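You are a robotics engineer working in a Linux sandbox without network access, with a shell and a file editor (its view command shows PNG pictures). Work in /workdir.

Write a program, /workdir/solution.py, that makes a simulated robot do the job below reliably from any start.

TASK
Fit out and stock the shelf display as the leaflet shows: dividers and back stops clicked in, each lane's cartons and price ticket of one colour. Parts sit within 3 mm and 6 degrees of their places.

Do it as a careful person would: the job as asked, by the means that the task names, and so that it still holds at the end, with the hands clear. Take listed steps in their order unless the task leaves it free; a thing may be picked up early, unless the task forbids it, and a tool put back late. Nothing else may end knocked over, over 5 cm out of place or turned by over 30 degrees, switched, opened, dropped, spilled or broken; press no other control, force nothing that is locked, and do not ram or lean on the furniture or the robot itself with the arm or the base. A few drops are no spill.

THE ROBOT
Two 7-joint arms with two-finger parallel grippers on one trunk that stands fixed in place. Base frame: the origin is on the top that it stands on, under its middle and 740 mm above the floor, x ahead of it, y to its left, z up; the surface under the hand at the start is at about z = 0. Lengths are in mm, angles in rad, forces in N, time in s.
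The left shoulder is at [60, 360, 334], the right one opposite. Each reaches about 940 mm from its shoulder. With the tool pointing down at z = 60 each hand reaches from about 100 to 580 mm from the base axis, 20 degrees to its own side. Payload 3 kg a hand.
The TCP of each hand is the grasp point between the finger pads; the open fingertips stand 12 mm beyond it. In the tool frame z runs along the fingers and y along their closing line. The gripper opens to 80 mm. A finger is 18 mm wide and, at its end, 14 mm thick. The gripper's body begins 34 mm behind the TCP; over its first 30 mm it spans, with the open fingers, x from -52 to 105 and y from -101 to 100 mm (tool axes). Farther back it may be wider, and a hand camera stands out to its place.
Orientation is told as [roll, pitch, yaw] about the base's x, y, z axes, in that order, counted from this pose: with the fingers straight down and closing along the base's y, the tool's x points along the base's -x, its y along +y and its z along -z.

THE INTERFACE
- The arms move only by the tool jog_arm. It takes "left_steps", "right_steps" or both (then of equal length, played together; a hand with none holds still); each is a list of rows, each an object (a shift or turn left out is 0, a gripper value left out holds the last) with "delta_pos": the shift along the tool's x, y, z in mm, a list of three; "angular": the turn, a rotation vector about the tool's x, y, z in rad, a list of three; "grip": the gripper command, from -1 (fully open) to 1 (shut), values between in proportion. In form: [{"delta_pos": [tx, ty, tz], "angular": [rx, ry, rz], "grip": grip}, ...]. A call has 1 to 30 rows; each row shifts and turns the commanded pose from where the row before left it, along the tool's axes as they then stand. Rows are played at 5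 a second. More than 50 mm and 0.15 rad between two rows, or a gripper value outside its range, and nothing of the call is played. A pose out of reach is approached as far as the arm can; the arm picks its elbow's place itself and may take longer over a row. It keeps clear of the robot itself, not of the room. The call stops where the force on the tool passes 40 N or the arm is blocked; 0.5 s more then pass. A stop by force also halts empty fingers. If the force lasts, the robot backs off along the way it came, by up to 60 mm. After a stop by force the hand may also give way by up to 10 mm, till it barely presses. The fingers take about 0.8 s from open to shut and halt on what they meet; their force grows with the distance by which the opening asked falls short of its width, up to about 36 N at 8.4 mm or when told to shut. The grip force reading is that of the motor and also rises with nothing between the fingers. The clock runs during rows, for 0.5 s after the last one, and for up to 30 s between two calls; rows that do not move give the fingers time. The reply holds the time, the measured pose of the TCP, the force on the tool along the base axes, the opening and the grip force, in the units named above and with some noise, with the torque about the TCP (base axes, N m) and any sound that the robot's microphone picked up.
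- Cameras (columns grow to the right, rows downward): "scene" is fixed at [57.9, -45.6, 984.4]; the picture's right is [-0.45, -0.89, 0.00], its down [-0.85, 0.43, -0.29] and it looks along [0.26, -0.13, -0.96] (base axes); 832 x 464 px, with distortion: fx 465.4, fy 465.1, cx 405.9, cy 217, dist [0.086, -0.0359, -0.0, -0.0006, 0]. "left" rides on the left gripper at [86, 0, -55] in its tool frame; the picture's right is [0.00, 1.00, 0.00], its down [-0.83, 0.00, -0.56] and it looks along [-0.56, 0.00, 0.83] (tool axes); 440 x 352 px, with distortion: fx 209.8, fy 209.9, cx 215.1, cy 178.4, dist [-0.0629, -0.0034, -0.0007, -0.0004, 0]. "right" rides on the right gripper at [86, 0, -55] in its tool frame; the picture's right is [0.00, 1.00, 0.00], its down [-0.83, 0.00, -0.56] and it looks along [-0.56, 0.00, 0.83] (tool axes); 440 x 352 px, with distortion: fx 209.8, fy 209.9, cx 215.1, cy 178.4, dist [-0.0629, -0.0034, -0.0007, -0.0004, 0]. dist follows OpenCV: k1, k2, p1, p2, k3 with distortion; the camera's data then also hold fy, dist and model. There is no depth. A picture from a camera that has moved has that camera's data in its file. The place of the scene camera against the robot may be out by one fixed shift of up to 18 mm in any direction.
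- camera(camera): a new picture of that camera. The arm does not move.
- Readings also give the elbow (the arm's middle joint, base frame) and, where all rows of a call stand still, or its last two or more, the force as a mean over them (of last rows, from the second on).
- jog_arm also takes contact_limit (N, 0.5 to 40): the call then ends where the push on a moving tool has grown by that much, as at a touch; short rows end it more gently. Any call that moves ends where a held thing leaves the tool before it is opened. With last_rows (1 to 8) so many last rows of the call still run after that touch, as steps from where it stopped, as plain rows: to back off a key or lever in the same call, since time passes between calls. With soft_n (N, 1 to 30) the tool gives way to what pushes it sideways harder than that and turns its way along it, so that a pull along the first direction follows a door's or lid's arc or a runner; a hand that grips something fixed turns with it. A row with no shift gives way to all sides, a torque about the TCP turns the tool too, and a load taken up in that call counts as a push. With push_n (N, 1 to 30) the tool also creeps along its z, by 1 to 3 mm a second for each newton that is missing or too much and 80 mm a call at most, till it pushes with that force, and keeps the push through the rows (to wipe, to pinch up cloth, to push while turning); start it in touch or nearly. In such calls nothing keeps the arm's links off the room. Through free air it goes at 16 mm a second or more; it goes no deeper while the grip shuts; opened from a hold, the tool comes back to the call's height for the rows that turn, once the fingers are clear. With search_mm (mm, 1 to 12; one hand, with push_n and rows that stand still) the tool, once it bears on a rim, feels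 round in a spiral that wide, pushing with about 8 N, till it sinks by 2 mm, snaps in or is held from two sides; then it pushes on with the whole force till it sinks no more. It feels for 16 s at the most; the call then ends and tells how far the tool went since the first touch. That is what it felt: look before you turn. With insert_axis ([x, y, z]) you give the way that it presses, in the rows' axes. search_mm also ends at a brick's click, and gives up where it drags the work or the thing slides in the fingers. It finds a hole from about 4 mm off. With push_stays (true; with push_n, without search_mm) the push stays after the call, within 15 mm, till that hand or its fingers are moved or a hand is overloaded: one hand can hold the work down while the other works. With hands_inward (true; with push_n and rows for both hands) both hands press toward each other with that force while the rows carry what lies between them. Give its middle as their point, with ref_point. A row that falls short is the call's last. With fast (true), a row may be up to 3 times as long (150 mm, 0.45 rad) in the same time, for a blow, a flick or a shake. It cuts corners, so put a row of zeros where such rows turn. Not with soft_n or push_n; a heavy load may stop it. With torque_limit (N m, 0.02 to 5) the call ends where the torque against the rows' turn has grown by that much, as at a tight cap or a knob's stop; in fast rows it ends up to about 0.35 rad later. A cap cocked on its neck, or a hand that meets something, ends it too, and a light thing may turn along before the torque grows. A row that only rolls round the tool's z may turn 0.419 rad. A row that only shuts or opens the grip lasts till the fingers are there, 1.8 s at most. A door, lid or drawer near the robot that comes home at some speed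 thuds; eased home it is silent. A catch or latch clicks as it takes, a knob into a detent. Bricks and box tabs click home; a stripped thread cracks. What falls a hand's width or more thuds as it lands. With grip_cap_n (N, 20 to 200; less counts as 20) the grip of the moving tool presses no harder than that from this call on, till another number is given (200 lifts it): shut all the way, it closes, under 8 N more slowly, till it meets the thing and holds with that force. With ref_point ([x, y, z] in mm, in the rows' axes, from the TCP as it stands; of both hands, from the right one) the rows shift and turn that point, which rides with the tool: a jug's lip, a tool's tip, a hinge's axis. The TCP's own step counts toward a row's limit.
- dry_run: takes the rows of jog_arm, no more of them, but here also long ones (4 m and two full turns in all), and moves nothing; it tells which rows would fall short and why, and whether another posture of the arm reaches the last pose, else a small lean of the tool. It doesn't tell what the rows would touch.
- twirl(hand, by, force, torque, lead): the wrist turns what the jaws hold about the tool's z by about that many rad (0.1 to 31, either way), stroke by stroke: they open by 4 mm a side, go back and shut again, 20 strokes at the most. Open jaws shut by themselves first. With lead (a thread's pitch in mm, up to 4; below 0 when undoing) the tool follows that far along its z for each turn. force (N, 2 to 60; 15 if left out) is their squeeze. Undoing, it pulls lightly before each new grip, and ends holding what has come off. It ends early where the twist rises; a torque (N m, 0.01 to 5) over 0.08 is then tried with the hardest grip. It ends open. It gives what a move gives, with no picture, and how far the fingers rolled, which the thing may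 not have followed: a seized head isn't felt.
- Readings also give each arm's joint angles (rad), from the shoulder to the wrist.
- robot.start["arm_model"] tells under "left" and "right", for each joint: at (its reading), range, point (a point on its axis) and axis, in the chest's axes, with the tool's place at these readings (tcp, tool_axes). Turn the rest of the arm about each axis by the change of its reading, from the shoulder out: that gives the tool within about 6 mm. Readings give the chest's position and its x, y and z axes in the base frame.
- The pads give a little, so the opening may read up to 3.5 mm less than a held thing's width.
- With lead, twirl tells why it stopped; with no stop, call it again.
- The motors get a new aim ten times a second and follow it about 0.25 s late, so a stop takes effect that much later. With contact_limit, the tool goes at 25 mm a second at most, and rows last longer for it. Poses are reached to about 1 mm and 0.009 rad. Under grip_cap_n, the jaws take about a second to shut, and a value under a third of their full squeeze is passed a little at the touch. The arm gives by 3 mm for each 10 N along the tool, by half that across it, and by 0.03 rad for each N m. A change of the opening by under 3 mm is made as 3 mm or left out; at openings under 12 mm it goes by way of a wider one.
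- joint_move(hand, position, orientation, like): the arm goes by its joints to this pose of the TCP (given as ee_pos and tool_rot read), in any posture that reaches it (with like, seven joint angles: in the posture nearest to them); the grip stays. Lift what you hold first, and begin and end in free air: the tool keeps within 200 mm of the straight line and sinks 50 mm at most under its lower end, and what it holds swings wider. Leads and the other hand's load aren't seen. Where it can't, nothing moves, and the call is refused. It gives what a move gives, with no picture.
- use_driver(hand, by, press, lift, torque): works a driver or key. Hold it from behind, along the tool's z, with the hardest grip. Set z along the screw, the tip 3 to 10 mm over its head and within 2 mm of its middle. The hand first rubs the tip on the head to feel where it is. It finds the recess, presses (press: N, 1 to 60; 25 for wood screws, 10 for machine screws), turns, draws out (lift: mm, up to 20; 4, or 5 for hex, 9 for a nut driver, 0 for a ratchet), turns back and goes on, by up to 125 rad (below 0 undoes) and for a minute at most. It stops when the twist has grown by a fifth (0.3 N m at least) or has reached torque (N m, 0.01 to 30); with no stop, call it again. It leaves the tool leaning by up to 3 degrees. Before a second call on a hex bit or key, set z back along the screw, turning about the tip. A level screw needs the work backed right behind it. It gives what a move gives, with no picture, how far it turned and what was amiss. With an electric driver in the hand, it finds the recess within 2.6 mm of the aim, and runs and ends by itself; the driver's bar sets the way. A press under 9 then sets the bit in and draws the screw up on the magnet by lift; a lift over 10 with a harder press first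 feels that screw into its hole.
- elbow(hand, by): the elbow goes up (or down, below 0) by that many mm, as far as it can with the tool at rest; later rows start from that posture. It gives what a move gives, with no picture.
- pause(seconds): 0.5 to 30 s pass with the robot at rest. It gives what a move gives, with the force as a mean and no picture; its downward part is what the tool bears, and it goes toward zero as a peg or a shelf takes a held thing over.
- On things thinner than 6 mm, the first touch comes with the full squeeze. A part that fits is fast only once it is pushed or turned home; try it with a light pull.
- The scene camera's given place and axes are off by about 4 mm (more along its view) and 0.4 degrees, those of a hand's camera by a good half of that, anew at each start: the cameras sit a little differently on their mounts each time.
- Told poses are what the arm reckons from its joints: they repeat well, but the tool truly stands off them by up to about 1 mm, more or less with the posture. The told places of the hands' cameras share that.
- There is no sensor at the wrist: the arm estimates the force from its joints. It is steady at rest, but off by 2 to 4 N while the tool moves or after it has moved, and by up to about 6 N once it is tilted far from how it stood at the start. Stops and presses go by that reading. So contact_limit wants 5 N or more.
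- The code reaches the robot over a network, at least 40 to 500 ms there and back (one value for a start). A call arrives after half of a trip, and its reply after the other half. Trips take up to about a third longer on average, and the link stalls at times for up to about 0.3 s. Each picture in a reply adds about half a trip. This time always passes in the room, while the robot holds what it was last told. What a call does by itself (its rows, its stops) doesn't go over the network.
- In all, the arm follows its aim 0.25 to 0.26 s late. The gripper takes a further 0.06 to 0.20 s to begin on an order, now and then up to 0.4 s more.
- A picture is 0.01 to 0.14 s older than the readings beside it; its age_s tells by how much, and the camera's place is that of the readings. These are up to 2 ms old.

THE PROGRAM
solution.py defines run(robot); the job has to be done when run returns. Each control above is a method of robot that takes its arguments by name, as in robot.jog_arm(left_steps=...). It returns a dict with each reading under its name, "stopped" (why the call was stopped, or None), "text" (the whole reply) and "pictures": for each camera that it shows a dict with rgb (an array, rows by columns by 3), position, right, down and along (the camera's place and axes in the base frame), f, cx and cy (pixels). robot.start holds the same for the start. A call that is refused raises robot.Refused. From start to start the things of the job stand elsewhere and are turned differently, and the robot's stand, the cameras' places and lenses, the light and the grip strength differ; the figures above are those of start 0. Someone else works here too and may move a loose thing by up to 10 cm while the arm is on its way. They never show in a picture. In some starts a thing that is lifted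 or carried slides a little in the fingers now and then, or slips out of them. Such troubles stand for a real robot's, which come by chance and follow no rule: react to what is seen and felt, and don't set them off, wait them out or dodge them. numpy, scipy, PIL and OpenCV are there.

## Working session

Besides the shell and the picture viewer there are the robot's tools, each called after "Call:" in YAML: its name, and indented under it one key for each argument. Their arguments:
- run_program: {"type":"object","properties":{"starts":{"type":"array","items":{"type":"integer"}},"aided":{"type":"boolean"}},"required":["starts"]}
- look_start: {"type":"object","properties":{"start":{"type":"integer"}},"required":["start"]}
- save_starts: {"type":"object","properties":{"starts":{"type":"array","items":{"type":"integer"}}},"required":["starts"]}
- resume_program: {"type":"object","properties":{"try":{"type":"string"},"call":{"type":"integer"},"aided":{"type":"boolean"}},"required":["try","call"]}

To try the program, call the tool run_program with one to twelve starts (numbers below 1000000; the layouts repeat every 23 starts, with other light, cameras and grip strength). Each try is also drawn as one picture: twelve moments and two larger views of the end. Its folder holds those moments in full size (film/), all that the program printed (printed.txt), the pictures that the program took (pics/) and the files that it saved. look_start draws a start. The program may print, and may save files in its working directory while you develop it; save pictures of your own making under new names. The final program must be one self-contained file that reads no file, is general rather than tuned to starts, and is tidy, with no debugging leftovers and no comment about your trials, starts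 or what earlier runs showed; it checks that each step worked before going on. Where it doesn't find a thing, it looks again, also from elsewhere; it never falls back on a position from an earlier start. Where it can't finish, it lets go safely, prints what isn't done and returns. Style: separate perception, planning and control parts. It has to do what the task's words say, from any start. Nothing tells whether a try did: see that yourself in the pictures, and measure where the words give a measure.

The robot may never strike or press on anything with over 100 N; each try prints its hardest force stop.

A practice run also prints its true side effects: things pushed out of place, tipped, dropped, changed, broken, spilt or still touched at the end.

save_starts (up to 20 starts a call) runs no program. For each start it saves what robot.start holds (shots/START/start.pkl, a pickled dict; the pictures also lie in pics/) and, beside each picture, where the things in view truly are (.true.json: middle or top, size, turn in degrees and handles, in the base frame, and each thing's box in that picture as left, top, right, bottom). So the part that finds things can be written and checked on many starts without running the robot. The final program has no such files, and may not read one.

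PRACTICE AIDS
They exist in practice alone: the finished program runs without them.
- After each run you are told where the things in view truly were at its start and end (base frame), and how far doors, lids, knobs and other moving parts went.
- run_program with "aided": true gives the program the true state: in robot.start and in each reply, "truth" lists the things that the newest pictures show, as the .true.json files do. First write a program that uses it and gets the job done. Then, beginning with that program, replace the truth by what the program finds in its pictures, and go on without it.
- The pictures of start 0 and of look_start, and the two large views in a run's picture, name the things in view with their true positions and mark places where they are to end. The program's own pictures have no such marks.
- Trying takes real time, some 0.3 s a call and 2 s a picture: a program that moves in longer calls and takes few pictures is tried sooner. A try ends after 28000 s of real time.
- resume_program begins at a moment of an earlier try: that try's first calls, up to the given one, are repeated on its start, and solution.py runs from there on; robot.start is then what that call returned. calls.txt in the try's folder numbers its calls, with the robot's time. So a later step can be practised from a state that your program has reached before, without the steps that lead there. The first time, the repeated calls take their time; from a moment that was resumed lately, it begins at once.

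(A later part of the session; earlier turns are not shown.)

```bash
cd /workdir; cat src/d_models.py src/e_workplace.py
```

```text
# =============================================================================
# THE KIT: shapes of its parts, each upright on its origin with its front toward -y
# =============================================================================

PLATE = 7.0  # thickness of the base's plate
BOARD = 8.0  # thickness of the boards that the parts come on
CLIP_HEIGHT = 8.0
PITCH = 66.0
LANES = PITCH * np.array([-1, 0, 1])
DIVIDER_PLACES = PITCH * np.array([-1.5, -0.5, 0.5, 1.5])
HEADER_ROW, STOP_ROW, CARTON_ROWS, FENCE_ROW, TICKET_ROW = 86.0, 34.0, (-2.5, -39.5), -64.0, -88.0
LANE_COLOURS = ("blue", "orange", "green")
HALF_TURN = pose(turn=rot_z(np.pi))
BLEED = 0.3  # how far a bright background eats into a block's outline


def base_model():
    """The base's edges and boxes: a plate with walled sockets, which narrow from their mouths to the parts' size."""
    lines, spans = [], [(-113, 113, -98, 98, 0, PLATE)]
    floor, mouth, outer = 0.45, 1.5, 3.5

    def wall(a, b, outward, height, corners=(0, 0), free=True):
        a, b, outward = np.array([*a, PLATE]), np.array([*b, PLATE]), np.array([*outward, 0.0])
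        for facing, low, high in ((-outward, floor, mouth), (outward, outer, outer))[:1 + free]:
            for shift, cue in ((low * outward, "dark"), (high * outward + height * Z, "light")):
                lines.append(Edges.line(a + shift, b + shift, facing, -Z, cue))
        along = outer * unit(b - a)
        spans.append(np.column_stack([a - corners[0] * along + mouth * outward,
                                      b + corners[1] * along + outer * outward + height * Z]).ravel())

    def slot(x, y, kind, free_ends=True):
        length, width = kind.size[:2] / 2
        for side in (-1, 1):
            wall((x - length, y + side * width), (x + length, y + side * width), (0, side), kind.rim)
            wall((x + side * length, y - width), (x + side * length, y + width), (side, 0), kind.rim, (1, 1), free_ends)

    def seat(x, closed, open_end, kind, free_sides=True):
        width, back = kind.size[0] / 2, np.sign(closed - open_end)
        wall((x - width, closed), (x + width, closed), (0, back), kind.rim)
        for side in (-1, 1):
            inner = x + side * width
            wall((inner, closed), (inner, open_end), (side, 0), kind.rim, (1, 0), free_sides or abs(inner) > 100)

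    for x in DIVIDER_PLACES:
        seat(x, 70, 58, DIVIDER)
        seat(x, -70, -58, DIVIDER, False)
    for x in LANES:
        seat(x, STOP_ROW + 17, STOP_ROW - 17, STOP)
        slot(x, FENCE_ROW, FENCE, False)
        slot(x, TICKET_ROW, TICKET)
    slot(0, HEADER_ROW, HEADER)
    for side in (-1, 1):
        lines.append(Edges.line((-113, side * 98, PLATE - 0.5), (113, side * 98, PLATE - 0.5), Z, side * Y, "grey", 4))
        lines.append(Edges.line((side * 113, -98, PLATE - 0.5), (side * 113, 98, PLATE - 0.5), Z, side * X, "grey", 4))
    return Edges.joined(lines), Boxes.spanning(*spans)


def pad_edges(opening):
    """The outline of the dark finger pads, in the tool's frame."""
    lines = []
    for side in (-1, 1):
        corners = [(x, 0.3 + side * (opening / 2 + y), z) for x, y, z in
                   ((-9.0, 2, -5.4), (-9.0, 8.36, -5.4), (8.6, 9.44, -4.5), (8.6, 9.27, 9.5), (8.6, 1.5, 9.5))]
        faces = ((-Z, -X), (-Z, side * Y), (X, side * Y), (X, Z))
        lines += [Edges.line(a, b, *pair, "dark", step=1.5) for a, b, pair in zip(corners, corners[1:], faces)]
    return Edges.joined(lines)


def leaflet_model():
    """The outline of the leaning A3 sheet and of its view from above, and the room that its stand takes."""
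    lines = []
    for (left, right, low, high), cue in (((-210, 210, 0, 297), "grey"), (LEAFLET_PLAN, "dark")):
        corners = [(left, high, 0), (left, low, 0), (right, low, 0), (right, high, 0)]
        for a, b, side in zip(corners, corners[1:], (-X, -Y, X)):
            lines.append(Edges.line(a, b, Z, side, cue, crease=True, step=6))
    boxes = Boxes.spanning((-212, 212, 0, 300, -12, 2)).at(LEAFLET_SHEET)
    boxes += Boxes.spanning(*[(-212, 212, 10 + 0.577 * high, 215, 0, high) for high in (70, 140, 210)])
    return Edges.joined(lines).at(LEAFLET_SHEET), boxes


class Kind:
    """A kind of part. `outline` gives its edges for a colour, and `sides` the turns that lay it on its other faces.

    `heading` gives the heights between which it bears more print than near its foot, and a size that no print passes."""

    def __init__(self, name, size, rim, colours, boxes=None, outline=None, sides=(), heading=None, clicks=False):
        self.name, self.size, self.rim, self.colours, self.clicks = name, np.array(size, float), rim, colours, clicks
        self.middle, self.heading = self.size[2] / 2 * Z, heading
        self.upside_down = pose(2 * self.middle, rot_y(np.pi))
        self.boxes = boxes or Boxes(self.middle, self.size / 2)
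        self.edges = {colour: outline(colour) if outline else block_outline(size, colour) for colour in colours}
        self.skin = self.boxes.skin(4.0 if max(size) < 100 else 8.0)
        self.likenesses = [np.eye(4)] if boxes else [np.eye(4), HALF_TURN]
        self.rests = [np.eye(4)]
        for turn in sides:
            lying = pose(-turn @ self.middle, turn)
            self.rests.append(shifted(lying, -self.boxes.at(lying).corners()[..., 2].min() * Z))

    def rest_of(self, where):
        """The rest that is most like a pose, but for a turn about the vertical and for the part's symmetries."""
        rests = [rest @ like for rest in self.rests for like in self.likenesses]
        return max(rests, key=lambda rest: rest[2, :3] @ where[2, :3])


def block_outline(size, colour):
    x, y, z = np.array(size) / (2, 2, 1) - BLEED * np.array([1, size[1] > 10, 1])
    low = BLEED * (size[1] < 10)
    return Edges.prism([(-y, low), (y, low), (y, z), (-y, z)], x, colour, 2.5 if x < 50 else 5)


def stop_outline(colour):
    return (Edges.prism([(-17, 0), (17, 0), (17, 6), (-13, 6), (-13, 58), (-17, 58)], 18, colour, 2.0)
            + Edges.prism([(-13, 6), (13, 6), (-13, 37.5)], 1.7, colour, 3.0))


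def fence_outline(colour):
    """Only a fence's top is sure to look bright; its ends count for more, as they alone may show from above."""
    block = block_outline((44, 3, 38), colour)
    half, _, top = block.point.max(0)
    ends = [Edges.line((x, -1.5, top), (x, 1.5, top), Z, x * X, colour, 0.5, True, 0.6) for x in (-half, half)]
    block.cue[block.point[:, 2] < top - 0.1] = CUE["shaded"]
    return Edges.joined([block, *ends])


QUARTER = np.pi / 2
DIVIDER = Kind("divider", (7, 140, 50), 10, ("white",),
               Boxes.spanning((-3.5, 3.5, 0, 70, 0, 50), (-3.5, 3.5, -70, 0, 0, 27))
               + Boxes.spanning((-3.5, 3.5, 0, 73.7, -22, 0)).at(pose((0, -70, 27), rot_x(np.arctan2(23, 70)))),
               lambda colour: Edges.prism([(-70, 0), (70, 0), (70, 50), (0, 50), (-70, 27)], 3.5, colour, 3),
               (rot_y(QUARTER), rot_y(-QUARTER)), clicks=True)
STOP = Kind("back stop", (36, 34, 58), 6, ("purple",),
            Boxes.spanning((-18, 18, -17, -13, 0, 58), (-18, 18, -13, 17, 0, 6), (-2, 2, -13, 4, 6, 17),
                           (-2, 2, -13, -6, 17, 29)),
            stop_outline, (rot_x(QUARTER), rot_y(QUARTER), rot_y(-QUARTER), rot_x(-np.pi + np.arctan2(52, 30))),
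            clicks=True)
FENCE = Kind("fence", (44, 3, 38), 10, ("white",), outline=fence_outline, sides=(rot_x(QUARTER),))
CARTON = Kind("carton", (50, 34, 80), 0, LANE_COLOURS, sides=(rot_x(QUARTER), rot_y(QUARTER)), heading=(55, 73, 23))
TICKET = Kind("ticket", (48, 3, 30), 7, LANE_COLOURS, sides=(rot_x(QUARTER),), heading=(22.5, 26.5, 45))
HEADER = Kind("header", (200, 4, 125), 21, ("yellow",), sides=(rot_x(QUARTER),))


@dataclass(eq=False)
class Board:
    """A flat thing that parts stand on; its plate is the first of its boxes.

    `stands` are the kinds and poses of the parts that come in its clips, and `handles` those of pairs of walls by which
    it can be gripped. It may be slid by `leeway` mm from where it stood."""
    name: str
    boxes: Boxes
    stands: list
    handles: list = ()
    leeway: float = 0.0

    def __post_init__(self):
        self.plate, self.height = self.boxes[:1], 2 * self.boxes.half[0, 2]


def holder_boxes(plate, clips):
    return Boxes.spanning((*plate, 0, BOARD), *[(*clip, BOARD, BOARD + CLIP_HEIGHT) for clip in clips])


def wall_pairs(name, size, spots, floor, yaw=0.0):
    kind = Kind(name, size, 0, ("dark",))
    return [(kind, flat_pose(x, y, yaw, floor)) for x, y in spots]


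BASE_EDGES, BASE_BOXES = base_model()
BASE_BULK = Boxes.spanning((-113, 113, -98, 98, 0, PLATE + 10), (-105, 105, 80, 92, 0, PLATE + 21))
BASE = Board("base", BASE_BOXES, [],
             wall_pairs("header's slot", (18, 11, 21), [(x, HEADER_ROW) for x in LANES], PLATE)
             + wall_pairs("stop's seat", (18, 43, 6), [(x, STOP_ROW - 7) for x in LANES], PLATE, QUARTER)
             + wall_pairs("front slots", (18, 34, 7), [(x, (FENCE_ROW + TICKET_ROW) / 2) for x in LANES], PLATE), 85.0)
RACK_COLUMNS, TRAY_COLUMNS = (-69, -23, 23, 69), (-75, 0, 75)
RACK = Board("rack", holder_boxes((-103, 103, -80, 166), [(x - 10, x + 10, 149, 161) for x in (-74, 74)]
                                  + [(x - 7, x + 7, y - 8, y + 8) for x in RACK_COLUMNS for y in (-52, 52)]),
             [(DIVIDER, pose((x, 0, BOARD))) for x in RACK_COLUMNS] + [(HEADER, pose((0, 155, BOARD)))])
TRAY_CLIPS = [(x, y) for y in (0, -48) for x in TRAY_COLUMNS]
TRAY = Board("tray", holder_boxes((-113, 113, -70, 93), [(x - 13, x + 13, y - 5, y + 5) for x, y in TRAY_CLIPS]),
             [(TICKET if y else FENCE, pose((x, y, BOARD))) for x, y in TRAY_CLIPS],
             wall_pairs("tray's clip", (26, 10, CLIP_HEIGHT), TRAY_CLIPS, BOARD), 42.0)
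TRAY_STOPS = [pose((x, 66, BOARD)) for x in TRAY_COLUMNS]
LEAFLET_SHEET = pose(turn=rot_x(np.pi / 3))
LEAFLET_PLAN = (61.5, 140.5, 13, 81.5)
LEAFLET_EDGES, LEAFLET_BOXES = leaflet_model()
LEAFLET_TILES = Boxes.spanning(*[(x, x + 54, y, y + 62, -6, 0) for x in range(-216, 216, 54)
                                 for y in range(-8, 300, 62)]).at(LEAFLET_SHEET)


@dataclass(eq=False)
class Seat:
    """A part's place in the base's frame; `lane` counts from the left, for parts that go by colour."""
    kind: Kind
    pose: np.ndarray
    lane: int = None

    def colour(self, lanes):
        return self.kind.colours[0] if self.lane is None else lanes[self.lane]


def lane_seats(kind, y):
    return [Seat(kind, pose((LANES[lane], y, PLATE)), lane if len(kind.colours) > 1 else None) for lane in (0, 2, 1)]


# The leaflet's steps. Within a step the middle lane comes last, so that the fingers have neighbours only there.
STEPS = [[Seat(DIVIDER, pose((x, 0, PLATE))) for x in DIVIDER_PLACES],
         lane_seats(STOP, STOP_ROW), lane_seats(FENCE, FENCE_ROW), *[lane_seats(CARTON, y) for y in CARTON_ROWS],
         lane_seats(TICKET, TICKET_ROW), [Seat(HEADER, pose((0, HEADER_ROW, PLATE)))]]
SEATS = [seat for step in STEPS for seat in step]


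# =============================================================================
# PERCEPTION: what is known of the workplace
# =============================================================================

BENCH_FRONT, BENCH_MIDDLE = -85.0, (350.0, -300.0, 0.0)
TALLEST = 270.0  # nothing on the bench stands higher than this
TALLEST_PART = 140.0
TALLEST_LOOSE = 90.0


@dataclass(eq=False)
class Part:
    kind: Kind
    colour: str
    pose: np.ndarray
    seat: Seat = None
    mishaps: Counter = field(default_factory=Counter)  # for each hand and grasp
    moves: int = 0

    @property
    def edges(self):
        return self.kind.edges[self.colour]

    @property
    def name(self):
        return self.kind.name if len(self.kind.colours) == 1 else f"{self.colour} {self.kind.name}"

    def boxes(self):
        return self.kind.boxes.at(self.pose)

    def middle(self):
        return apply(self.pose, self.kind.middle)

    def is_loose(self):
        """Whether it is neither in its seat nor in a clip."""
        return not self.seat and (self.kind in (CARTON, STOP) or not is_upright(self.pose))


class Workplace:
    """The bench and the things on it, as the pictures have shown them."""

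    def __init__(self):
        self.ahead = self.right = 0.0
        self.leaflet = self.lanes = None
        self.boards, self.homes = {}, {}  # their poses now, and before the robot slid them
        self.parts, self.lost = [], []
        self.out_of_reach = []  # hands, and the spots that they have failed to get to

    @property
    def base(self):
        return self.boards[BASE]

    def left(self):
        """Where the kit ends to the left; other people's things may stand beyond."""
        return max(board.plate.at(where).corners()[..., 1].max() for board, where in self.boards.items()) + 25

    def room(self, height=0.0):
        """Walls, leaflet and the bench, filled to a height; what is not known is taken to be full."""
        known = not self.missing()
        left = self.left() if known else -2500
        boxes = Boxes.spanning((BENCH_FRONT, 1500, -2500, 2500, -100, height if known else TALLEST_PART),
                               (self.ahead, 1500, -2500, 2500, 0, 2000), (-1000, 1500, -2500, self.right, 0, 2000),
                               (170, 400, left, 2500, 0, 75), (400, 1500, left, 2500, 0, TALLEST))
        return boxes + LEAFLET_BOXES.at(self.leaflet) if known else boxes

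    def things(self, without=(), fine=True):
        """The boards and the parts."""
        boards = [(BASE_BULK if board is BASE and not fine else board.boxes).at(where)
                  for board, where in self.boards.items() if board not in without]
        return Boxes.joined(boards + [part.boxes() for part in self.parts if part not in without])

    def candidates(self, seat):
        return [part for part in self.parts
                if part.kind is seat.kind and part.colour == seat.colour(self.lanes) and not part.seat]

    def open_seats(self, seats):
        return [seat for seat in seats if all(part.seat is not seat for part in self.parts)]

    def board_under(self, point):
        return next((board for board, where in self.boards.items()
                     if board.plate.at(where).distance((point[0], point[1], 1.0))[0] <= 0), None)

    def riders(self, board):
        return [part for part in self.parts if self.board_under(part.middle()) is board]

    def fixtures(self, board):
        """The parts that sit fast on a board: clicked into the base, or upright in a holder's clips."""
        if board is BASE:
            return [part for part in self.parts if part.seat and part.kind.clicks]
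        return [part for part in self.riders(board) if part.kind not in (STOP, CARTON) and is_upright(part.pose)]

    def model(self, board):
        """The edges and boxes of a board with its fixtures."""
        fixed = [(part, inverse(self.boards[board]) @ part.pose) for part in self.fixtures(board)]
        return (Edges.joined([BASE_EDGES] * (board is BASE) + [part.edges.at(where) for part, where in fixed]),
                Boxes.joined([board.boxes] + [part.kind.boxes.at(where) for part, where in fixed]))

    def move(self, board, where):
        """Notes a new pose of a board, and of the parts that ride on it."""
        where = flat_pose(*where[:2, 3], yaw_of(where))
        for part in self.riders(board):
            part.pose = where @ inverse(self.boards[board]) @ part.pose
        self.boards[board] = where

    def lose(self, part):
        part.seat = None
        self.parts = [other for other in self.parts if other is not part]
        self.lost.append(part)

    def note(self, part, where, seat=None):
        part.pose, part.seat = where, seat
        self.parts = [other for other in self.parts if other is not part] + [part]
        self.lost = [other for other in self.lost if other is not part]

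    def without(self, parts):
        other = copy.copy(self)
        other.parts = [part for part in self.parts if part not in parts]
        return other

    def after_move(self, board, where):
        other = copy.copy(self)
        other.parts, other.boards = [copy.copy(part) for part in self.parts], dict(self.boards)
        other.move(board, where)
        return other

    def floor_at(self, point):
        """The height of what a thing would lie on there, or None beyond the kit's part of the bench."""
        if not (BENCH_FRONT < point[0] < self.ahead and self.right < point[1] < 640):
            return None
        board = self.board_under(point)
        return board.height if board else 0.0

    def holder_height(self, point):
        """The same for a thing that stands on a holder, wherever that may be."""
        return None if self.floor_at(point) is None else BOARD

    def settled(self, kind, where):
        """The nearest pose in which a part rests squarely on what is under it."""
        rest, middle = kind.rest_of(where), apply(where, kind.middle)
        square = flat_pose(0, 0, yaw_of(where @ inverse(rest)), self.floor_at(middle) or 0.0) @ rest
        return shifted(square, (middle - apply(square, kind.middle)) * (1, 1, 0))

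    def is_open_ground(self, points):
        """For each point, whether a part of the kit could be at that spot."""
        x, y = points[..., 0], points[..., 1]
        return ((BENCH_FRONT < x) & (x < self.ahead) & (self.right < y) & (y < self.left() + 100)
                & (LEAFLET_BOXES.at(self.leaflet).distance(points * (1, 1, 0) + 30 * Z).min(-1) > 5))

    def solid(self, without=()):
        """The bench, the leaflet, the boards' plates and the parts."""
        plates = Boxes.joined(board.plate.at(where) for board, where in self.boards.items())
        return self.room()[:1] + LEAFLET_BOXES.at(self.leaflet) + plates + self.things([*without, *self.boards])

    def could_rest(self, part, where):
        """Whether a part at this pose would neither be sunk in something nor float."""
        boxes, solid = part.kind.boxes.at(where), self.solid([part])
        return boxes.gap(solid) > -4.5 and boxes.gap(solid + self.things([part])) < 4.5

    def sockets(self, kind):
        """The poses of the empty seats and clips for a kind of part."""
        poses = ([self.base @ seat.pose for seat in SEATS if seat.kind is kind]
                 + [where @ stand for board, where in self.boards.items() for other, stand in board.stands if other is kind])
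        return [where for where in poses
                if all(misplacement(kind, where, part.pose)[0] > 15 for part in self.parts if part.kind is kind)]

    def note_walls(self, views):
        """The walls stand where the bench is seen to end, and beyond wherever the arms have been."""
        arms = np.vstack([sphere_places(hand, views[0].joints[hand]) for hand in HANDS])
        radius = np.tile(SPHERES[:, 3], 2)
        ahead, right = bench_ends(views)
        self.ahead, self.right = max(ahead, (arms[:, 0] + radius).max()), min(right, (arms[:, 1] - radius).min())

    def read_survey(self, views):
        """Finds the kit as it was laid out; loose parts that are not found count as lost."""
        self.leaflet, self.lanes = find_leaflet(views)
        headers = find_loose(views, HEADER, "yellow", HEADER.rests[:1], self.holder_height, Boxes())[:2]
        racks = [where @ like @ inverse(RACK.stands[-1][1]) for _, where in headers for like in HEADER.likenesses]
        stops = find_loose(views, STOP, "purple", STOP.rests[:1], self.holder_height, Boxes())[:3]
        trays = [where @ inverse(stand) for _, where in stops for stand in TRAY_STOPS]
        poses = {BASE: find_base(views), RACK: find_holder(holder_model(RACK), racks, views),
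                 TRAY: find_holder(holder_model(TRAY), trays, views)}
        self.boards = {board: where for board, where in poses.items() if where is not None}
        self.homes = dict(self.boards)
        self.parts = [Part(kind, kind.colours[0], where @ stand)
                      for board, where in self.boards.items() for kind, stand in board.stands]
        tickets = [part for part in self.parts if part.kind is TICKET]
        for ticket, colour in zip(tickets, ticket_colours(views, [part.pose for part in tickets], self.things(tickets))):
            ticket.colour = colour
        self.lost = []
        for kind, colour, count in [(STOP, "purple", 3)] + [(CARTON, colour, 2) for colour in LANE_COLOURS]:
            found = find_loose(views, kind, colour, kind.rests, self.floor_at, self.things())
            found = [Part(kind, colour, where) for score, where in found[:count] if score > 0.12]
            self.parts += found
            self.lost += [Part(kind, colour, pose(BENCH_MIDDLE)) for _ in range(count - len(found))]

    def missing(self):
        """What has not been found and cannot be done without."""
        return ["leaflet"] * (self.leaflet is None) + [board.name for board in (BASE, RACK, TRAY) if board not in self.boards]

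    def marks(self):
        """Things that stand flat and sharp enough to calibrate the cameras on."""
        return ([(BASE_EDGES[::2] if board is BASE else holder_model(board)[0], where) for board, where in self.boards.items()]
                + [(part.edges, part.pose) for part in self.parts if part.kind is CARTON and part.pose[2, 2] > 0.999])
```

```bash
cd /workdir; cat src/g_routes.py; cat dev/load.py dev/why.py dev/res.sh dev/sb.sh
```

```text
# =============================================================================
# PLANNING: from where a part is to its place, by way of regrasps if need be
# =============================================================================

USUAL_COST = 1.3  # of an access
REGRASP_COST = 4.0
MISHAP_COST = 2.0
UNSTEADY_COST = 7.0  # of standing a thin part on its edge
STAND_OFF = 70.0  # how far a hand stands back from the other before and after a handover


@dataclass
class Handover:
    """Where a part is passed on in the air, with the postures of the giving hand and of the one that stands off."""
    where: np.ndarray
    giver: np.ndarray
    taker: np.ndarray
    cost: float


@dataclass
class Carry:
    """A part's way from one station to another: in one grasp, from hand to hand, or as the handle of a sliding board."""
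    cost: float
    source: Station
    take: Access
    target: Station
    leave: Access
    handover: Handover = None
    slide: list = None


@dataclass
class Hold:
    """A part in a hand: its pose in the tool's frame, the grasp in which it was taken, and where it is to go."""
    part: Part
    hand: str
    pose: np.ndarray
    grasp: Grasp
    target: Station
    tries: int = 0
    misses: int = 0

    def has_slid(self):
        return apart(inverse(self.pose), self.grasp.tool)[0] > 3.0

    def boxes(self):
        return self.part.kind.boxes.at(self.pose)

    def true_grasp(self):
        return replace(self.grasp, tool=inverse(self.pose))


def cheapest(trials, limit=np.inf):
    """Each trial yields rising costs and at last its plan; the cheapest goes on, and those far on are favoured."""
    queue = [(0.0, 0, k, trial) for k, trial in enumerate(trials)]
    while queue:
        _, stage, k, trial = heapq.heappop(queue)
        found = next(trial, np.inf)
        if not isinstance(found, float):
            return found
        if found < limit:
            heapq.heappush(queue, (found - 0.25 * stage, stage + 1, k, trial))
    return None


def accesses(cost, ends):
    """A trial of the accesses (station, hand, grasp, taking), quick checks first; returns the cost and the accesses."""
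    costs, found = [USUAL_COST] * len(ends), []
    yield cost + sum(costs)
    for k, (station, hand, grasp, taking) in enumerate(ends):
        costs[k] = float(station.least_cost(hand, grasp, taking))
        yield cost + sum(costs)
    for k, (station, hand, grasp, _) in enumerate(ends):
        found.append(station.access(hand, grasp))
        costs[k] = float(found[-1].cost) if found[-1] else np.inf
        yield cost + sum(costs)
    return cost + sum(costs), found


def mishap_cost(part, hand, grasp):
    """What has gone wrong with a part counts against that hand, and most against grasps like the one that it used."""
    return float(sum(MISHAP_COST * count * (0.3 + 0.7 * (apart(grasp.tool, used.tool)[1] < 0.3))
                     for (side, used), count in part.mishaps.items() if side == hand and count))


def direct_trial(source, target, hand, grasp, backward):
    order = -1 if backward else 1
    ends = [(source, hand, grasp, True), (target, hand, grasp, False)]
    cost = grasp.cost + target.cost + mishap_cost(source.part, hand, grasp)
    cost, found = yield from accesses(cost, ends[::order])
    take, leave = found[::order]
    yield Carry(cost, source, take, target, leave)


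def backed(tool, distance):
    return tool @ pose(-distance * Z)


@functools.cache
def handover_room(given, taken):
    """The least gap between two hands that pass a part on in these grasps."""
    giver, taker = (hand_boxes(grasp.width + 14) for grasp in (given, taken))
    return min(min(giver.at(given.tool).gap(taker.at(backed(taken.tool, back))),
                   giver.at(backed(given.tool, back)).gap(taker.at(taken.tool))) for back in (0, 15, 35, STAND_OFF))


def find_handover(place, kind, hand, given, taken):
    """A handover from `hand` to the other, low over the bench, with both tools slanting down toward the part."""
    obstacles = place.room(TALLEST_PART)
    ahead, toward = given.tool[:3, 2], taken.tool[:3, 2]
    across = unit(ahead - toward) * (1 if hand == "right" else -1)
    up = -unit(ahead + toward)
    level = np.array([np.cross(across, up), across, up])
    hands = Boxes.joined(hand_boxes(grasp.width + 14).at(grasp.tool) for grasp in (given, taken)) + kind.boxes
    found = []
    for (x, y), yaw, tilt in itertools.product(((400, 0), (400, -120), (330, -50)), (0, 0.5, -0.5), (0, 0.4, -0.4)):
        where = pose((x, y, 0), rot_z(yaw) @ rot_y(tilt) @ level)
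        where = shifted(where, (TALLEST_PART + HEADROOM + 10 - hands.at(where).corners()[..., 2].min()) * Z)
        giving, taking = where @ given.tool, where @ taken.tool
        if hands.at(where).gap(obstacles) < 25:
            continue
        givers, first = Space(hand, obstacles, PARKED).rated_postures([backed(giving, STAND_OFF), giving], margin=15)
        if len(givers):
            takers, second = Space(other_hand(hand), obstacles, givers[0]).rated_postures(
                spaced([taking, backed(taking, STAND_OFF)], 35), near_work=True, margin=15)
            if len(takers):
                found.append(Handover(where, givers[0], takers[0], first[0] + second[0]))
                if found[-1].cost < 2:
                    break
    return min(found, key=lambda handover: handover.cost, default=None)


def passed_trial(place, source, target, hand, given, taken):
    ends = [(source, hand, given, True), (target, other_hand(hand), taken, False)]
    cost = REGRASP_COST + given.cost + taken.cost + target.cost + mishap_cost(source.part, hand, given)
    cost, (take, leave) = yield from accesses(cost + 1.0, ends)
    handover = handover_room(given, taken) > 6 and find_handover(place, source.part.kind, hand, given, taken)
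    if handover:
        yield cost + handover.cost / 2 - 1.0
        yield Carry(cost + handover.cost / 2 - 1.0, source, take, target, leave, handover)


def best_carry(place, source, targets, limit=np.inf, backward=False, more=()):
    """The cheapest carry to any of the targets. A part that lies may go from hand to hand, which sets it upright."""
    grasps = [grasp for grasp in (*GRASPS[source.part.kind], *more) if (source.where @ grasp.tool)[2, 2] < -0.45]
    trials = [direct_trial(source, target, hand, grasp, backward) for target in targets for grasp in grasps
              for hand in HANDS]
    if not is_upright(source.where):
        upright = [grasp for grasp in GRASPS[source.part.kind] if grasp.firm and grasp.cost < 1.2]
        trials += [passed_trial(place, source, target, hand, given, taken) for target in targets for given in grasps
                   for taken in upright if is_upright(target.where) and given.tool[:3, 2] @ taken.tool[:3, 2] < 0.3
                   for hand in HANDS]
    return cheapest(trials, limit)


def best_access(station, taking, limit=np.inf, more=()):
    def trial(hand, grasp):
        _, (access,) = yield from accesses(grasp.cost, [(station, hand, grasp, taking)])
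        yield access

    return cheapest((trial(hand, grasp) for grasp in (*GRASPS[station.part.kind], *more) for hand in HANDS), limit)


def is_vacant(place, part, where):
    """Whether no other loose part stands where this one would."""
    others = Boxes.joined(other.boxes() for other in place.parts if other is not part and not other.seat)
    return part.kind.boxes.at(where).gap(others) > 0


def seat_stations(place, part, seat):
    return [Station(place, part, place.base @ seat.pose @ like, 0.3 * k, seat, part.kind.rim)
            for k, like in enumerate(part.kind.likenesses) if is_vacant(place, part, place.base @ seat.pose)]


def bench_spots(place, part, count, away=()):
    """Free spots on the bench with the most room round them, preferring those that both hands reach."""
    spots = grid_of(np.arange(160, place.ahead - 110, 15.0), np.arange(place.right + 120, place.left(), 15.0), [8.0])
    around = place.room()[1:] + place.things([part], fine=False) + FOOT_ROOM
    room = around.distance(spots).min(-1) - part.kind.size[:2].max() / 2
    reach = np.array([np.linalg.norm((spots - SHOULDER[hand])[:, :2], axis=1) for hand in HANDS])
    awkward = (np.maximum(reach - 680, 0) + np.maximum(290 - reach, 0)).clip(0, 150).sum(0)
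    merit = np.where(room > 20, np.minimum(room, 70) - 0.3 * awkward, -np.inf)
    for point in away:
        merit[np.linalg.norm((spots - point)[:, :2], axis=1) < 170] = -np.inf
    found = []
    while len(found) < count and merit.max(initial=-np.inf) > -np.inf:
        found.append(spots[merit.argmax(), :2])
        merit[np.linalg.norm(spots[:, :2] - found[-1], axis=1) < 100] = -np.inf
    return found


def bench_stations(place, part, rest, count, away=(), cost=0.0):
    """Spots on the bench for a part that is tilted as in the pose `rest`."""
    rest = shifted(rest, -np.append(apply(rest, part.kind.middle)[:2], part.kind.boxes.at(rest).corners()[..., 2].min()))
    return [Station(place, part, flat_pose(*spot, yaw) @ rest, cost) for spot in bench_spots(place, part, count, away)
            for yaw in np.arange(0, 2 * np.pi / (len(part.kind.likenesses) if is_upright(rest) else 1), np.pi / 4)]


def resting_stations(place, part):
    """Where a part can wait between two carries."""
    kind = part.kind
    lying = [] if is_upright(part.pose) else bench_stations(place, part, kind.rest_of(part.pose), 4)
    if kind in (CARTON, STOP):
        return lying + bench_stations(place, part, np.eye(4), 4)
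    clips = [Station(place, part, where @ stand @ like, 1.0, rim=CLIP_HEIGHT) for board, where in place.boards.items()
             for held, stand in board.stands if held.size[:2].min() == kind.size[:2].min() for like in kind.likenesses]
    slots = [Station(place, part, place.base @ seat.pose @ like, rim=TICKET.rim) for seat in place.open_seats(SEATS)
             if kind in (FENCE, TICKET) and seat.kind is TICKET for like in kind.likenesses]
    on_edge = [] if kind is HEADER else bench_stations(place, part, np.eye(4), 2, cost=UNSTEADY_COST)
    return lying + [station for station in clips + slots + on_edge if is_vacant(place, part, station.where)
                    and (part not in place.parts or misplacement(kind, station.where, part.pose)[0] > 10)]


def waypoints(place, part, targets, limit=np.inf):
    """Ever more resting stations from which a part gets on to the targets: in one carry, then in two."""
    waiting, ends = resting_stations(place, part), list(targets)
    for _ in range(2):
        onward = [(rest, best_carry(place, rest, ends, limit - rest.cost - REGRASP_COST - 2, backward=True))
                  for rest in waiting]
        waiting = [rest for rest, carry in onward if not carry]
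        for rest, carry in onward:
            if carry:
                rest.cost += REGRASP_COST + carry.cost
                ends.append(rest)
        yield ends[len(targets):]


def route(place, part, seat, limit=np.inf):
    """The first carry of a part's cheapest way to its seat, with the cost of the whole way; None if there is none."""
    source, targets = Station(place, part, part.pose), seat_stations(place, part, seat)
    best = best_carry(place, source, targets, limit)
    limit = best.cost if best else limit
    more = [] if best or is_upright(part.pose) else rough_grasps(part)
    if limit > REGRASP_COST + 5 and best_access(source, True, more=more) and any(best_access(end, False) for end in targets):
        for rests in waypoints(place, part, targets, limit):
            best = best_carry(place, source, rests, limit) or more and best_carry(place, source, rests, limit, more=more) or best
            if best:
                break
    return best
import glob,pickle,sys,time,json
_src=''.join(open(f).read() for f in sorted(glob.glob('/workdir/src/*.py')))
open('/tmp/_all.py','w').write(_src)
exec(compile(_src,'/tmp/_all.py','exec'))
np.set_printoptions(precision=2,suppress=True,linewidth=170)
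def rundir(run): return glob.glob(f'/workdir/runs/{run:03d}_*')[0] if isinstance(run,int) else f'/workdir/runs/{run[0]:03d}_start{run[1]}'
def log(run): return pickle.load(open(rundir(run)+'/log.pkl','rb'))
def startof(run): return int(rundir(run).split('start')[-1].split('_')[0])
def shots(run):
    S=pickle.load(open(rundir(run)+'/shots.pkl','rb'))
    for s in S:
        if s['rgb'].ndim<3: s['rgb']=cv2.imdecode(s['rgb'],1)
    return S
def start(s): return pickle.load(open(f'/workdir/shots/{s}/start.pkl','rb'))
def toolof(rd,h): return pose(rd[h+'_ee_pos'],Rotation.from_euler('xyz',rd[h+'_tool_rot']).as_matrix()@TOOL_DOWN)
class _R: pass
def rigof(st):
    r=_R(); r.start=st; return Rig(r)
def viewsof(run,calib=True,S=None,ncal=10):
    S=shots(run) if S is None else S
    if isinstance(run,int) and run<10: g=rigof(start(startof(run)))
    else: g=rigof({**S[0]['read'],'pictures':{'left':S[0],'right':S[1]}})
    V=[]
    for s in S:
        if s['cam']=='scene': continue
        g.reply=s['read']; v=g.view(s['cam'],s); v.truth=s['truth']; v.tag=s.get('tag'); v.call=s.get('call'); V.append(v)
    if calib:
        for h in HANDS:
            W=[v for v in V[:ncal] if v.hand==h and v.opening>60]
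            if W: g.mount[h]=rough_mount(W[0],g.told_mount[h])
        g.mount=calibrate([v for v in V[:ncal] if v.opening>60],g.mount,[])
        for v in V: v.mount_at(g.mount[v.hand])
    return g,V
def save(ims,cols,name='/tmp/v.png'):
    ims=list(ims)
    H=max(i.shape[0] for i in ims);W=max(i.shape[1] for i in ims)
    ims=[np.pad(i,((0,H-i.shape[0]),(0,W-i.shape[1]),(0,0))) for i in ims]
    while len(ims)%cols: ims.append(np.zeros_like(ims[0]))
    cv2.imwrite(name,np.vstack([np.hstack(ims[i:i+cols]) for i in range(0,len(ims),cols)])[:,:,::-1])
def draw(v,trs=(),sc=3,crop=None,gain=1.3,text=None):
    im=cv2.resize((np.clip(v.rgb/255*gain,0,1)**.8*255).astype(np.uint8),None,fx=sc,fy=sc,interpolation=cv2.INTER_CUBIC)
    for t in trs:
        for p,m in zip(t.pixel,t.matched()):
            cv2.circle(im,tuple(np.round(((p+.5)*sc-.5)*16).astype(int)),16 if sc>1.5 else 8,(0,255,0) if m>.4 else (255,0,0),-1,cv2.LINE_AA,4)
    if crop: im=im[int(max(crop[2],0)*sc):int(crop[3]*sc),int(max(crop[0],0)*sc):int(crop[1]*sc)]
    im=np.ascontiguousarray(im[::-1,::-1])
    if text is not None: cv2.putText(im,str(text),(4,16),0,.5,(255,255,0),1,cv2.LINE_AA)
    return im
def P(T): return None if T is None else np.array([*T[:3,3],np.degrees(yaw_of(T)),np.degrees(np.arccos(min(T[2,2],1)))]).round(1)
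def D(T): return np.array([*T[:3,3],*np.degrees(rotvec_of(T[:3,:3]))]).round(2)
def layout(n):
    d=pickle.load(open(f'/workdir/dev/lay/{n}.pkl','rb')); W=Workplace(); K={k.name:k for k in (DIVIDER,STOP,FENCE,CARTON,TICKET,HEADER)}
    W.__dict__.update(_boards(d)); W.parts=[Part(K[k],c,T) for k,c,T in d['parts']]; return W
def _boards(d):
    d=dict(d); B={b.name:b for b in (BASE,RACK,TRAY)}
    if 'boards' in d:
        for k in ('boards','homes'): d[k]={B[n]:T for n,T in d[k].items()}
    else:
        d['boards']={b:d.pop(n) for n,b in B.items()}; d['homes']=dict(d['boards']); d.pop('base_home',None)
    return d
def filled(W,seats):
    for seat in seats:
        W=W.without(W.candidates(seat)[:1]); W.parts.append(Part(seat.kind,seat.colour(W.lanes),W.base@seat.pose,seat))
    return W
KINDS={k.name:k for k in (DIVIDER,STOP,FENCE,CARTON,TICKET,HEADER)}
def states(run): return pickle.load(open(rundir(run)+'/states.pkl','rb'))
def placeof(state):
    W=Workplace(); d=_boards(state['place'])
    for key in('parts','lost'): d[key]=[Part(KINDS[k],c,T,None if s is None else SEATS[s]) for k,c,T,s in d[key]]
    W.__dict__.update(d); return W
class Run:
    """lazy views of a traced run, by call number"""
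    def __init__(s,run):
        s.S=pickle.load(open(rundir(run)+'/shots.pkl','rb')); s.st=states(run); s.by={x['call']:x for x in s.S[2:]}
        a=[dict(x,rgb=cv2.imdecode(x['rgb'],1)) for x in s.S[:2]]
        s.rig=rigof({**a[0]['read'],'pictures':{'left':a[0],'right':a[1]}}); s.rig.mount=s.st[min(s.st)]['mount']; s.first=a
        s.trace=open(rundir(run)+'/trace.txt').read().split('\n')
    def view(s,call):
        x=s.by[call]; s.rig.reply=x['read']; v=s.rig.view(x['cam'],dict(x,rgb=cv2.imdecode(x['rgb'],1))); v.truth=x['truth']; v.call=call; return v
    def calls(s,a,b): return [c for c in s.by if a<=c<=b]
    def place(s,call): return placeof(s.st[max(k for k in s.st if k<=call)])
def truepose(t,kind): return pose(np.array(t['centre'])-kind.middle,rot_z(np.radians(t['yaw'])))
def overlay(v,part,where,others=Boxes(),**k):
    return draw(v,[Traces(v,part.edges.at(where),others+part.kind.boxes.at(where),3)],**k)
TN={'divider':'divider','back stop':'stop','fence':'fence','carton':'carton','ticket':'ticket','header':'header'}
def case(name):
    d=pickle.load(open(f'/workdir/dev/cases/{name}.pkl','rb'))
    a=[dict(x,rgb=cv2.imdecode(x['rgb'],1)) for x in d['first']]
    rig=rigof({**a[0]['read'],'pictures':{'left':a[0],'right':a[1]}}); rig.mount=d['state']['mount']; V=[]
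    for x in d['shots']:
        rig.reply=x['read']; v=rig.view(x['cam'],dict(x,rgb=cv2.imdecode(x['rgb'],1))); v.call=x['call']; V.append(v)
    W=placeof(d['state']); odd=[]
    for t in d['truth'].values():
        ks=[k for k,v in TN.items() if v in t['name']]
        if ks and t['centre'][2]<130 and min([np.linalg.norm(p.middle()-t['centre']) for p in W.parts if p.kind.name==ks[0]] or [999])>6: odd.append((KINDS[ks[0]],np.array(t['centre']),t['tilt'],t['yaw']))
    return W,V,d['point'],odd,list(d['truth'].values())
def cropat(v,pt,r=45,sc=3,trs=(),text=None):
    c=np.clip(v.pixels(np.array(pt,float)),r,np.array(v.rgb.shape[1::-1])-r).astype(int)
    return draw(v,trs,sc=sc,crop=(c[0]-r,c[0]+r,c[1]-r,c[1]+r),text=text)
import collections
def why(W,p,where=None,seat=None,hands=HANDS,taking=True,top=6,grasps=None):
    s=Station(W,p,p.pose if where is None else where,seat=seat); rows=[]; cnt=collections.Counter()
    for g in grasps or GRASPS[p.kind]:
        T=s.where@g.tool
        if T[2,2]>-.45 or (seat and not g.firm): continue
        pal=PALM.at(T); gaps=[pal.gap(b) for b in (s.room,W.things([p]),FOOT_ROOM)]
        fg=finger_boxes(g.width+(5 if taking else 2.4)).at(T).gap(s.fine if taking else s.snug)
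        for h in hands:
            Q=postures(h,T,144); Q=Q[np.abs(Q[:,2])<1.6]; sp=s.spaces[h]
            ok=min(gaps)>2 and fg>taking
            if not len(Q): cnt[h,'noik',ok]+=1; continue
            c=sp.clearance(Q,True); k=c.argmax(); q=Q[k]
            pl=sphere_places(h,q); outer=(sp.link>=2)&(sp.link<7)
            rm=(sp.obstacles.distance(pl[outer])-sp.keep_off[outer]); i,j=np.unravel_index(rm.argmin(),rm.shape)
            acc=ok and s.least_cost(h,g,taking)<np.inf and s.access(h,g)
            cnt[h,'ACC' if acc else 'noway' if c[k]>8 and ok else 'arm' if c[k]<=8 else 'hand',ok]+=1
            rows.append((min(min(gaps)-2,fg-taking,c[k]-8)+100*bool(acc),f"{h[0]} w{g.width} tip{apply(g.tool,(0,0,12)).round(0)} z{g.tool[:3,2].round(2)} x{T[:2,0].round(1)} palm room/things/foot {np.round(gaps)} fing {fg:.1f} arm {c[k]:.0f} (L{sp.link[outer][i]} box{j} {rm.min():.0f}) q{q.round(1)} {acc and round(acc.cost,1)}"))
    print(P(s.where),{f'{k[0][0]}:{k[1]}{"" if k[2] else "-"}':v for k,v in cnt.items()})
    for r in sorted(rows,key=lambda r:-r[0])[:top]: print('  %.0f'%r[0],r[1])
def near(W,xy,kind): return min((p for p in W.parts if p.kind is kind),key=lambda p:np.linalg.norm(p.pose[:2,3]-xy))
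def built(n,steps,more=0):
    W=layout(n)
    for k in range(steps+1):
        while d:=early_drag(W):
            if d.slide: W.move(d.source.board,d.slide[-1])
            else: d.source.part.pose=d.target.where
        W=filled(W,STEPS[k][:more if k==steps else 9])
    return W
def whyseat(W,seat,**k):
    p=W.candidates(seat)[0]; why(W,p,W.base@seat.pose,seat,taking=False,**k)
#!/bin/bash
# res.sh RUN START CALL COUNT -> build that resumes the job from a traced state
cd /workdir; python3 - "$@" <<'P'
import sys,pickle
r,s,c,n=map(int,sys.argv[1:5]); S=pickle.load(open(f'runs/{r:03d}_start{s}/states.pkl','rb')); pickle.dump(dict(state=S[c],count=n),open('/tmp/sv.pkl','wb'))
P
python3 dev/embed.py /tmp/sv.pkl > /tmp/sv.py; dev/build.sh /tmp/sv.py dev/resume.py
#!/bin/bash
# sb.sh RUN START [maxlines]
grep -E "SETBACK|CHANGED|FIND|DROP|SEARCH|HANDOVER|Not done" /workdir/runs/$(printf %03d $1)_start$2/trace.txt | sed -E 's/^ *([0-9]+) +[0-9.]+ +/\1 /; s/SETBACK (the )?/! /; s/CHANGED/=/; s/PRINT //; s/([0-9])\.[0-9]?([] ])/\1\2/g; s/ +/ /g; s/\[ /[/g; s/ \]/]/g; s/ -> .*HANDOVER.*/ HO/; s/ on the base.//' | sed "s, | true, T,; s, dyaw,,; s, tilt,,; s,; the commanded.*,," | grep -v "Not done" | awk '/slipped/ && d {d=0; next} {d=/DROP/; print}' | awk '{k=$0; sub(/^[0-9]+ /,"",k); if (k==p) n++; else {if(n) printf " x%d",n+1; n=0; printf "\n%s",$0}; p=k} END{print ""}' | head -${3:-40}
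```

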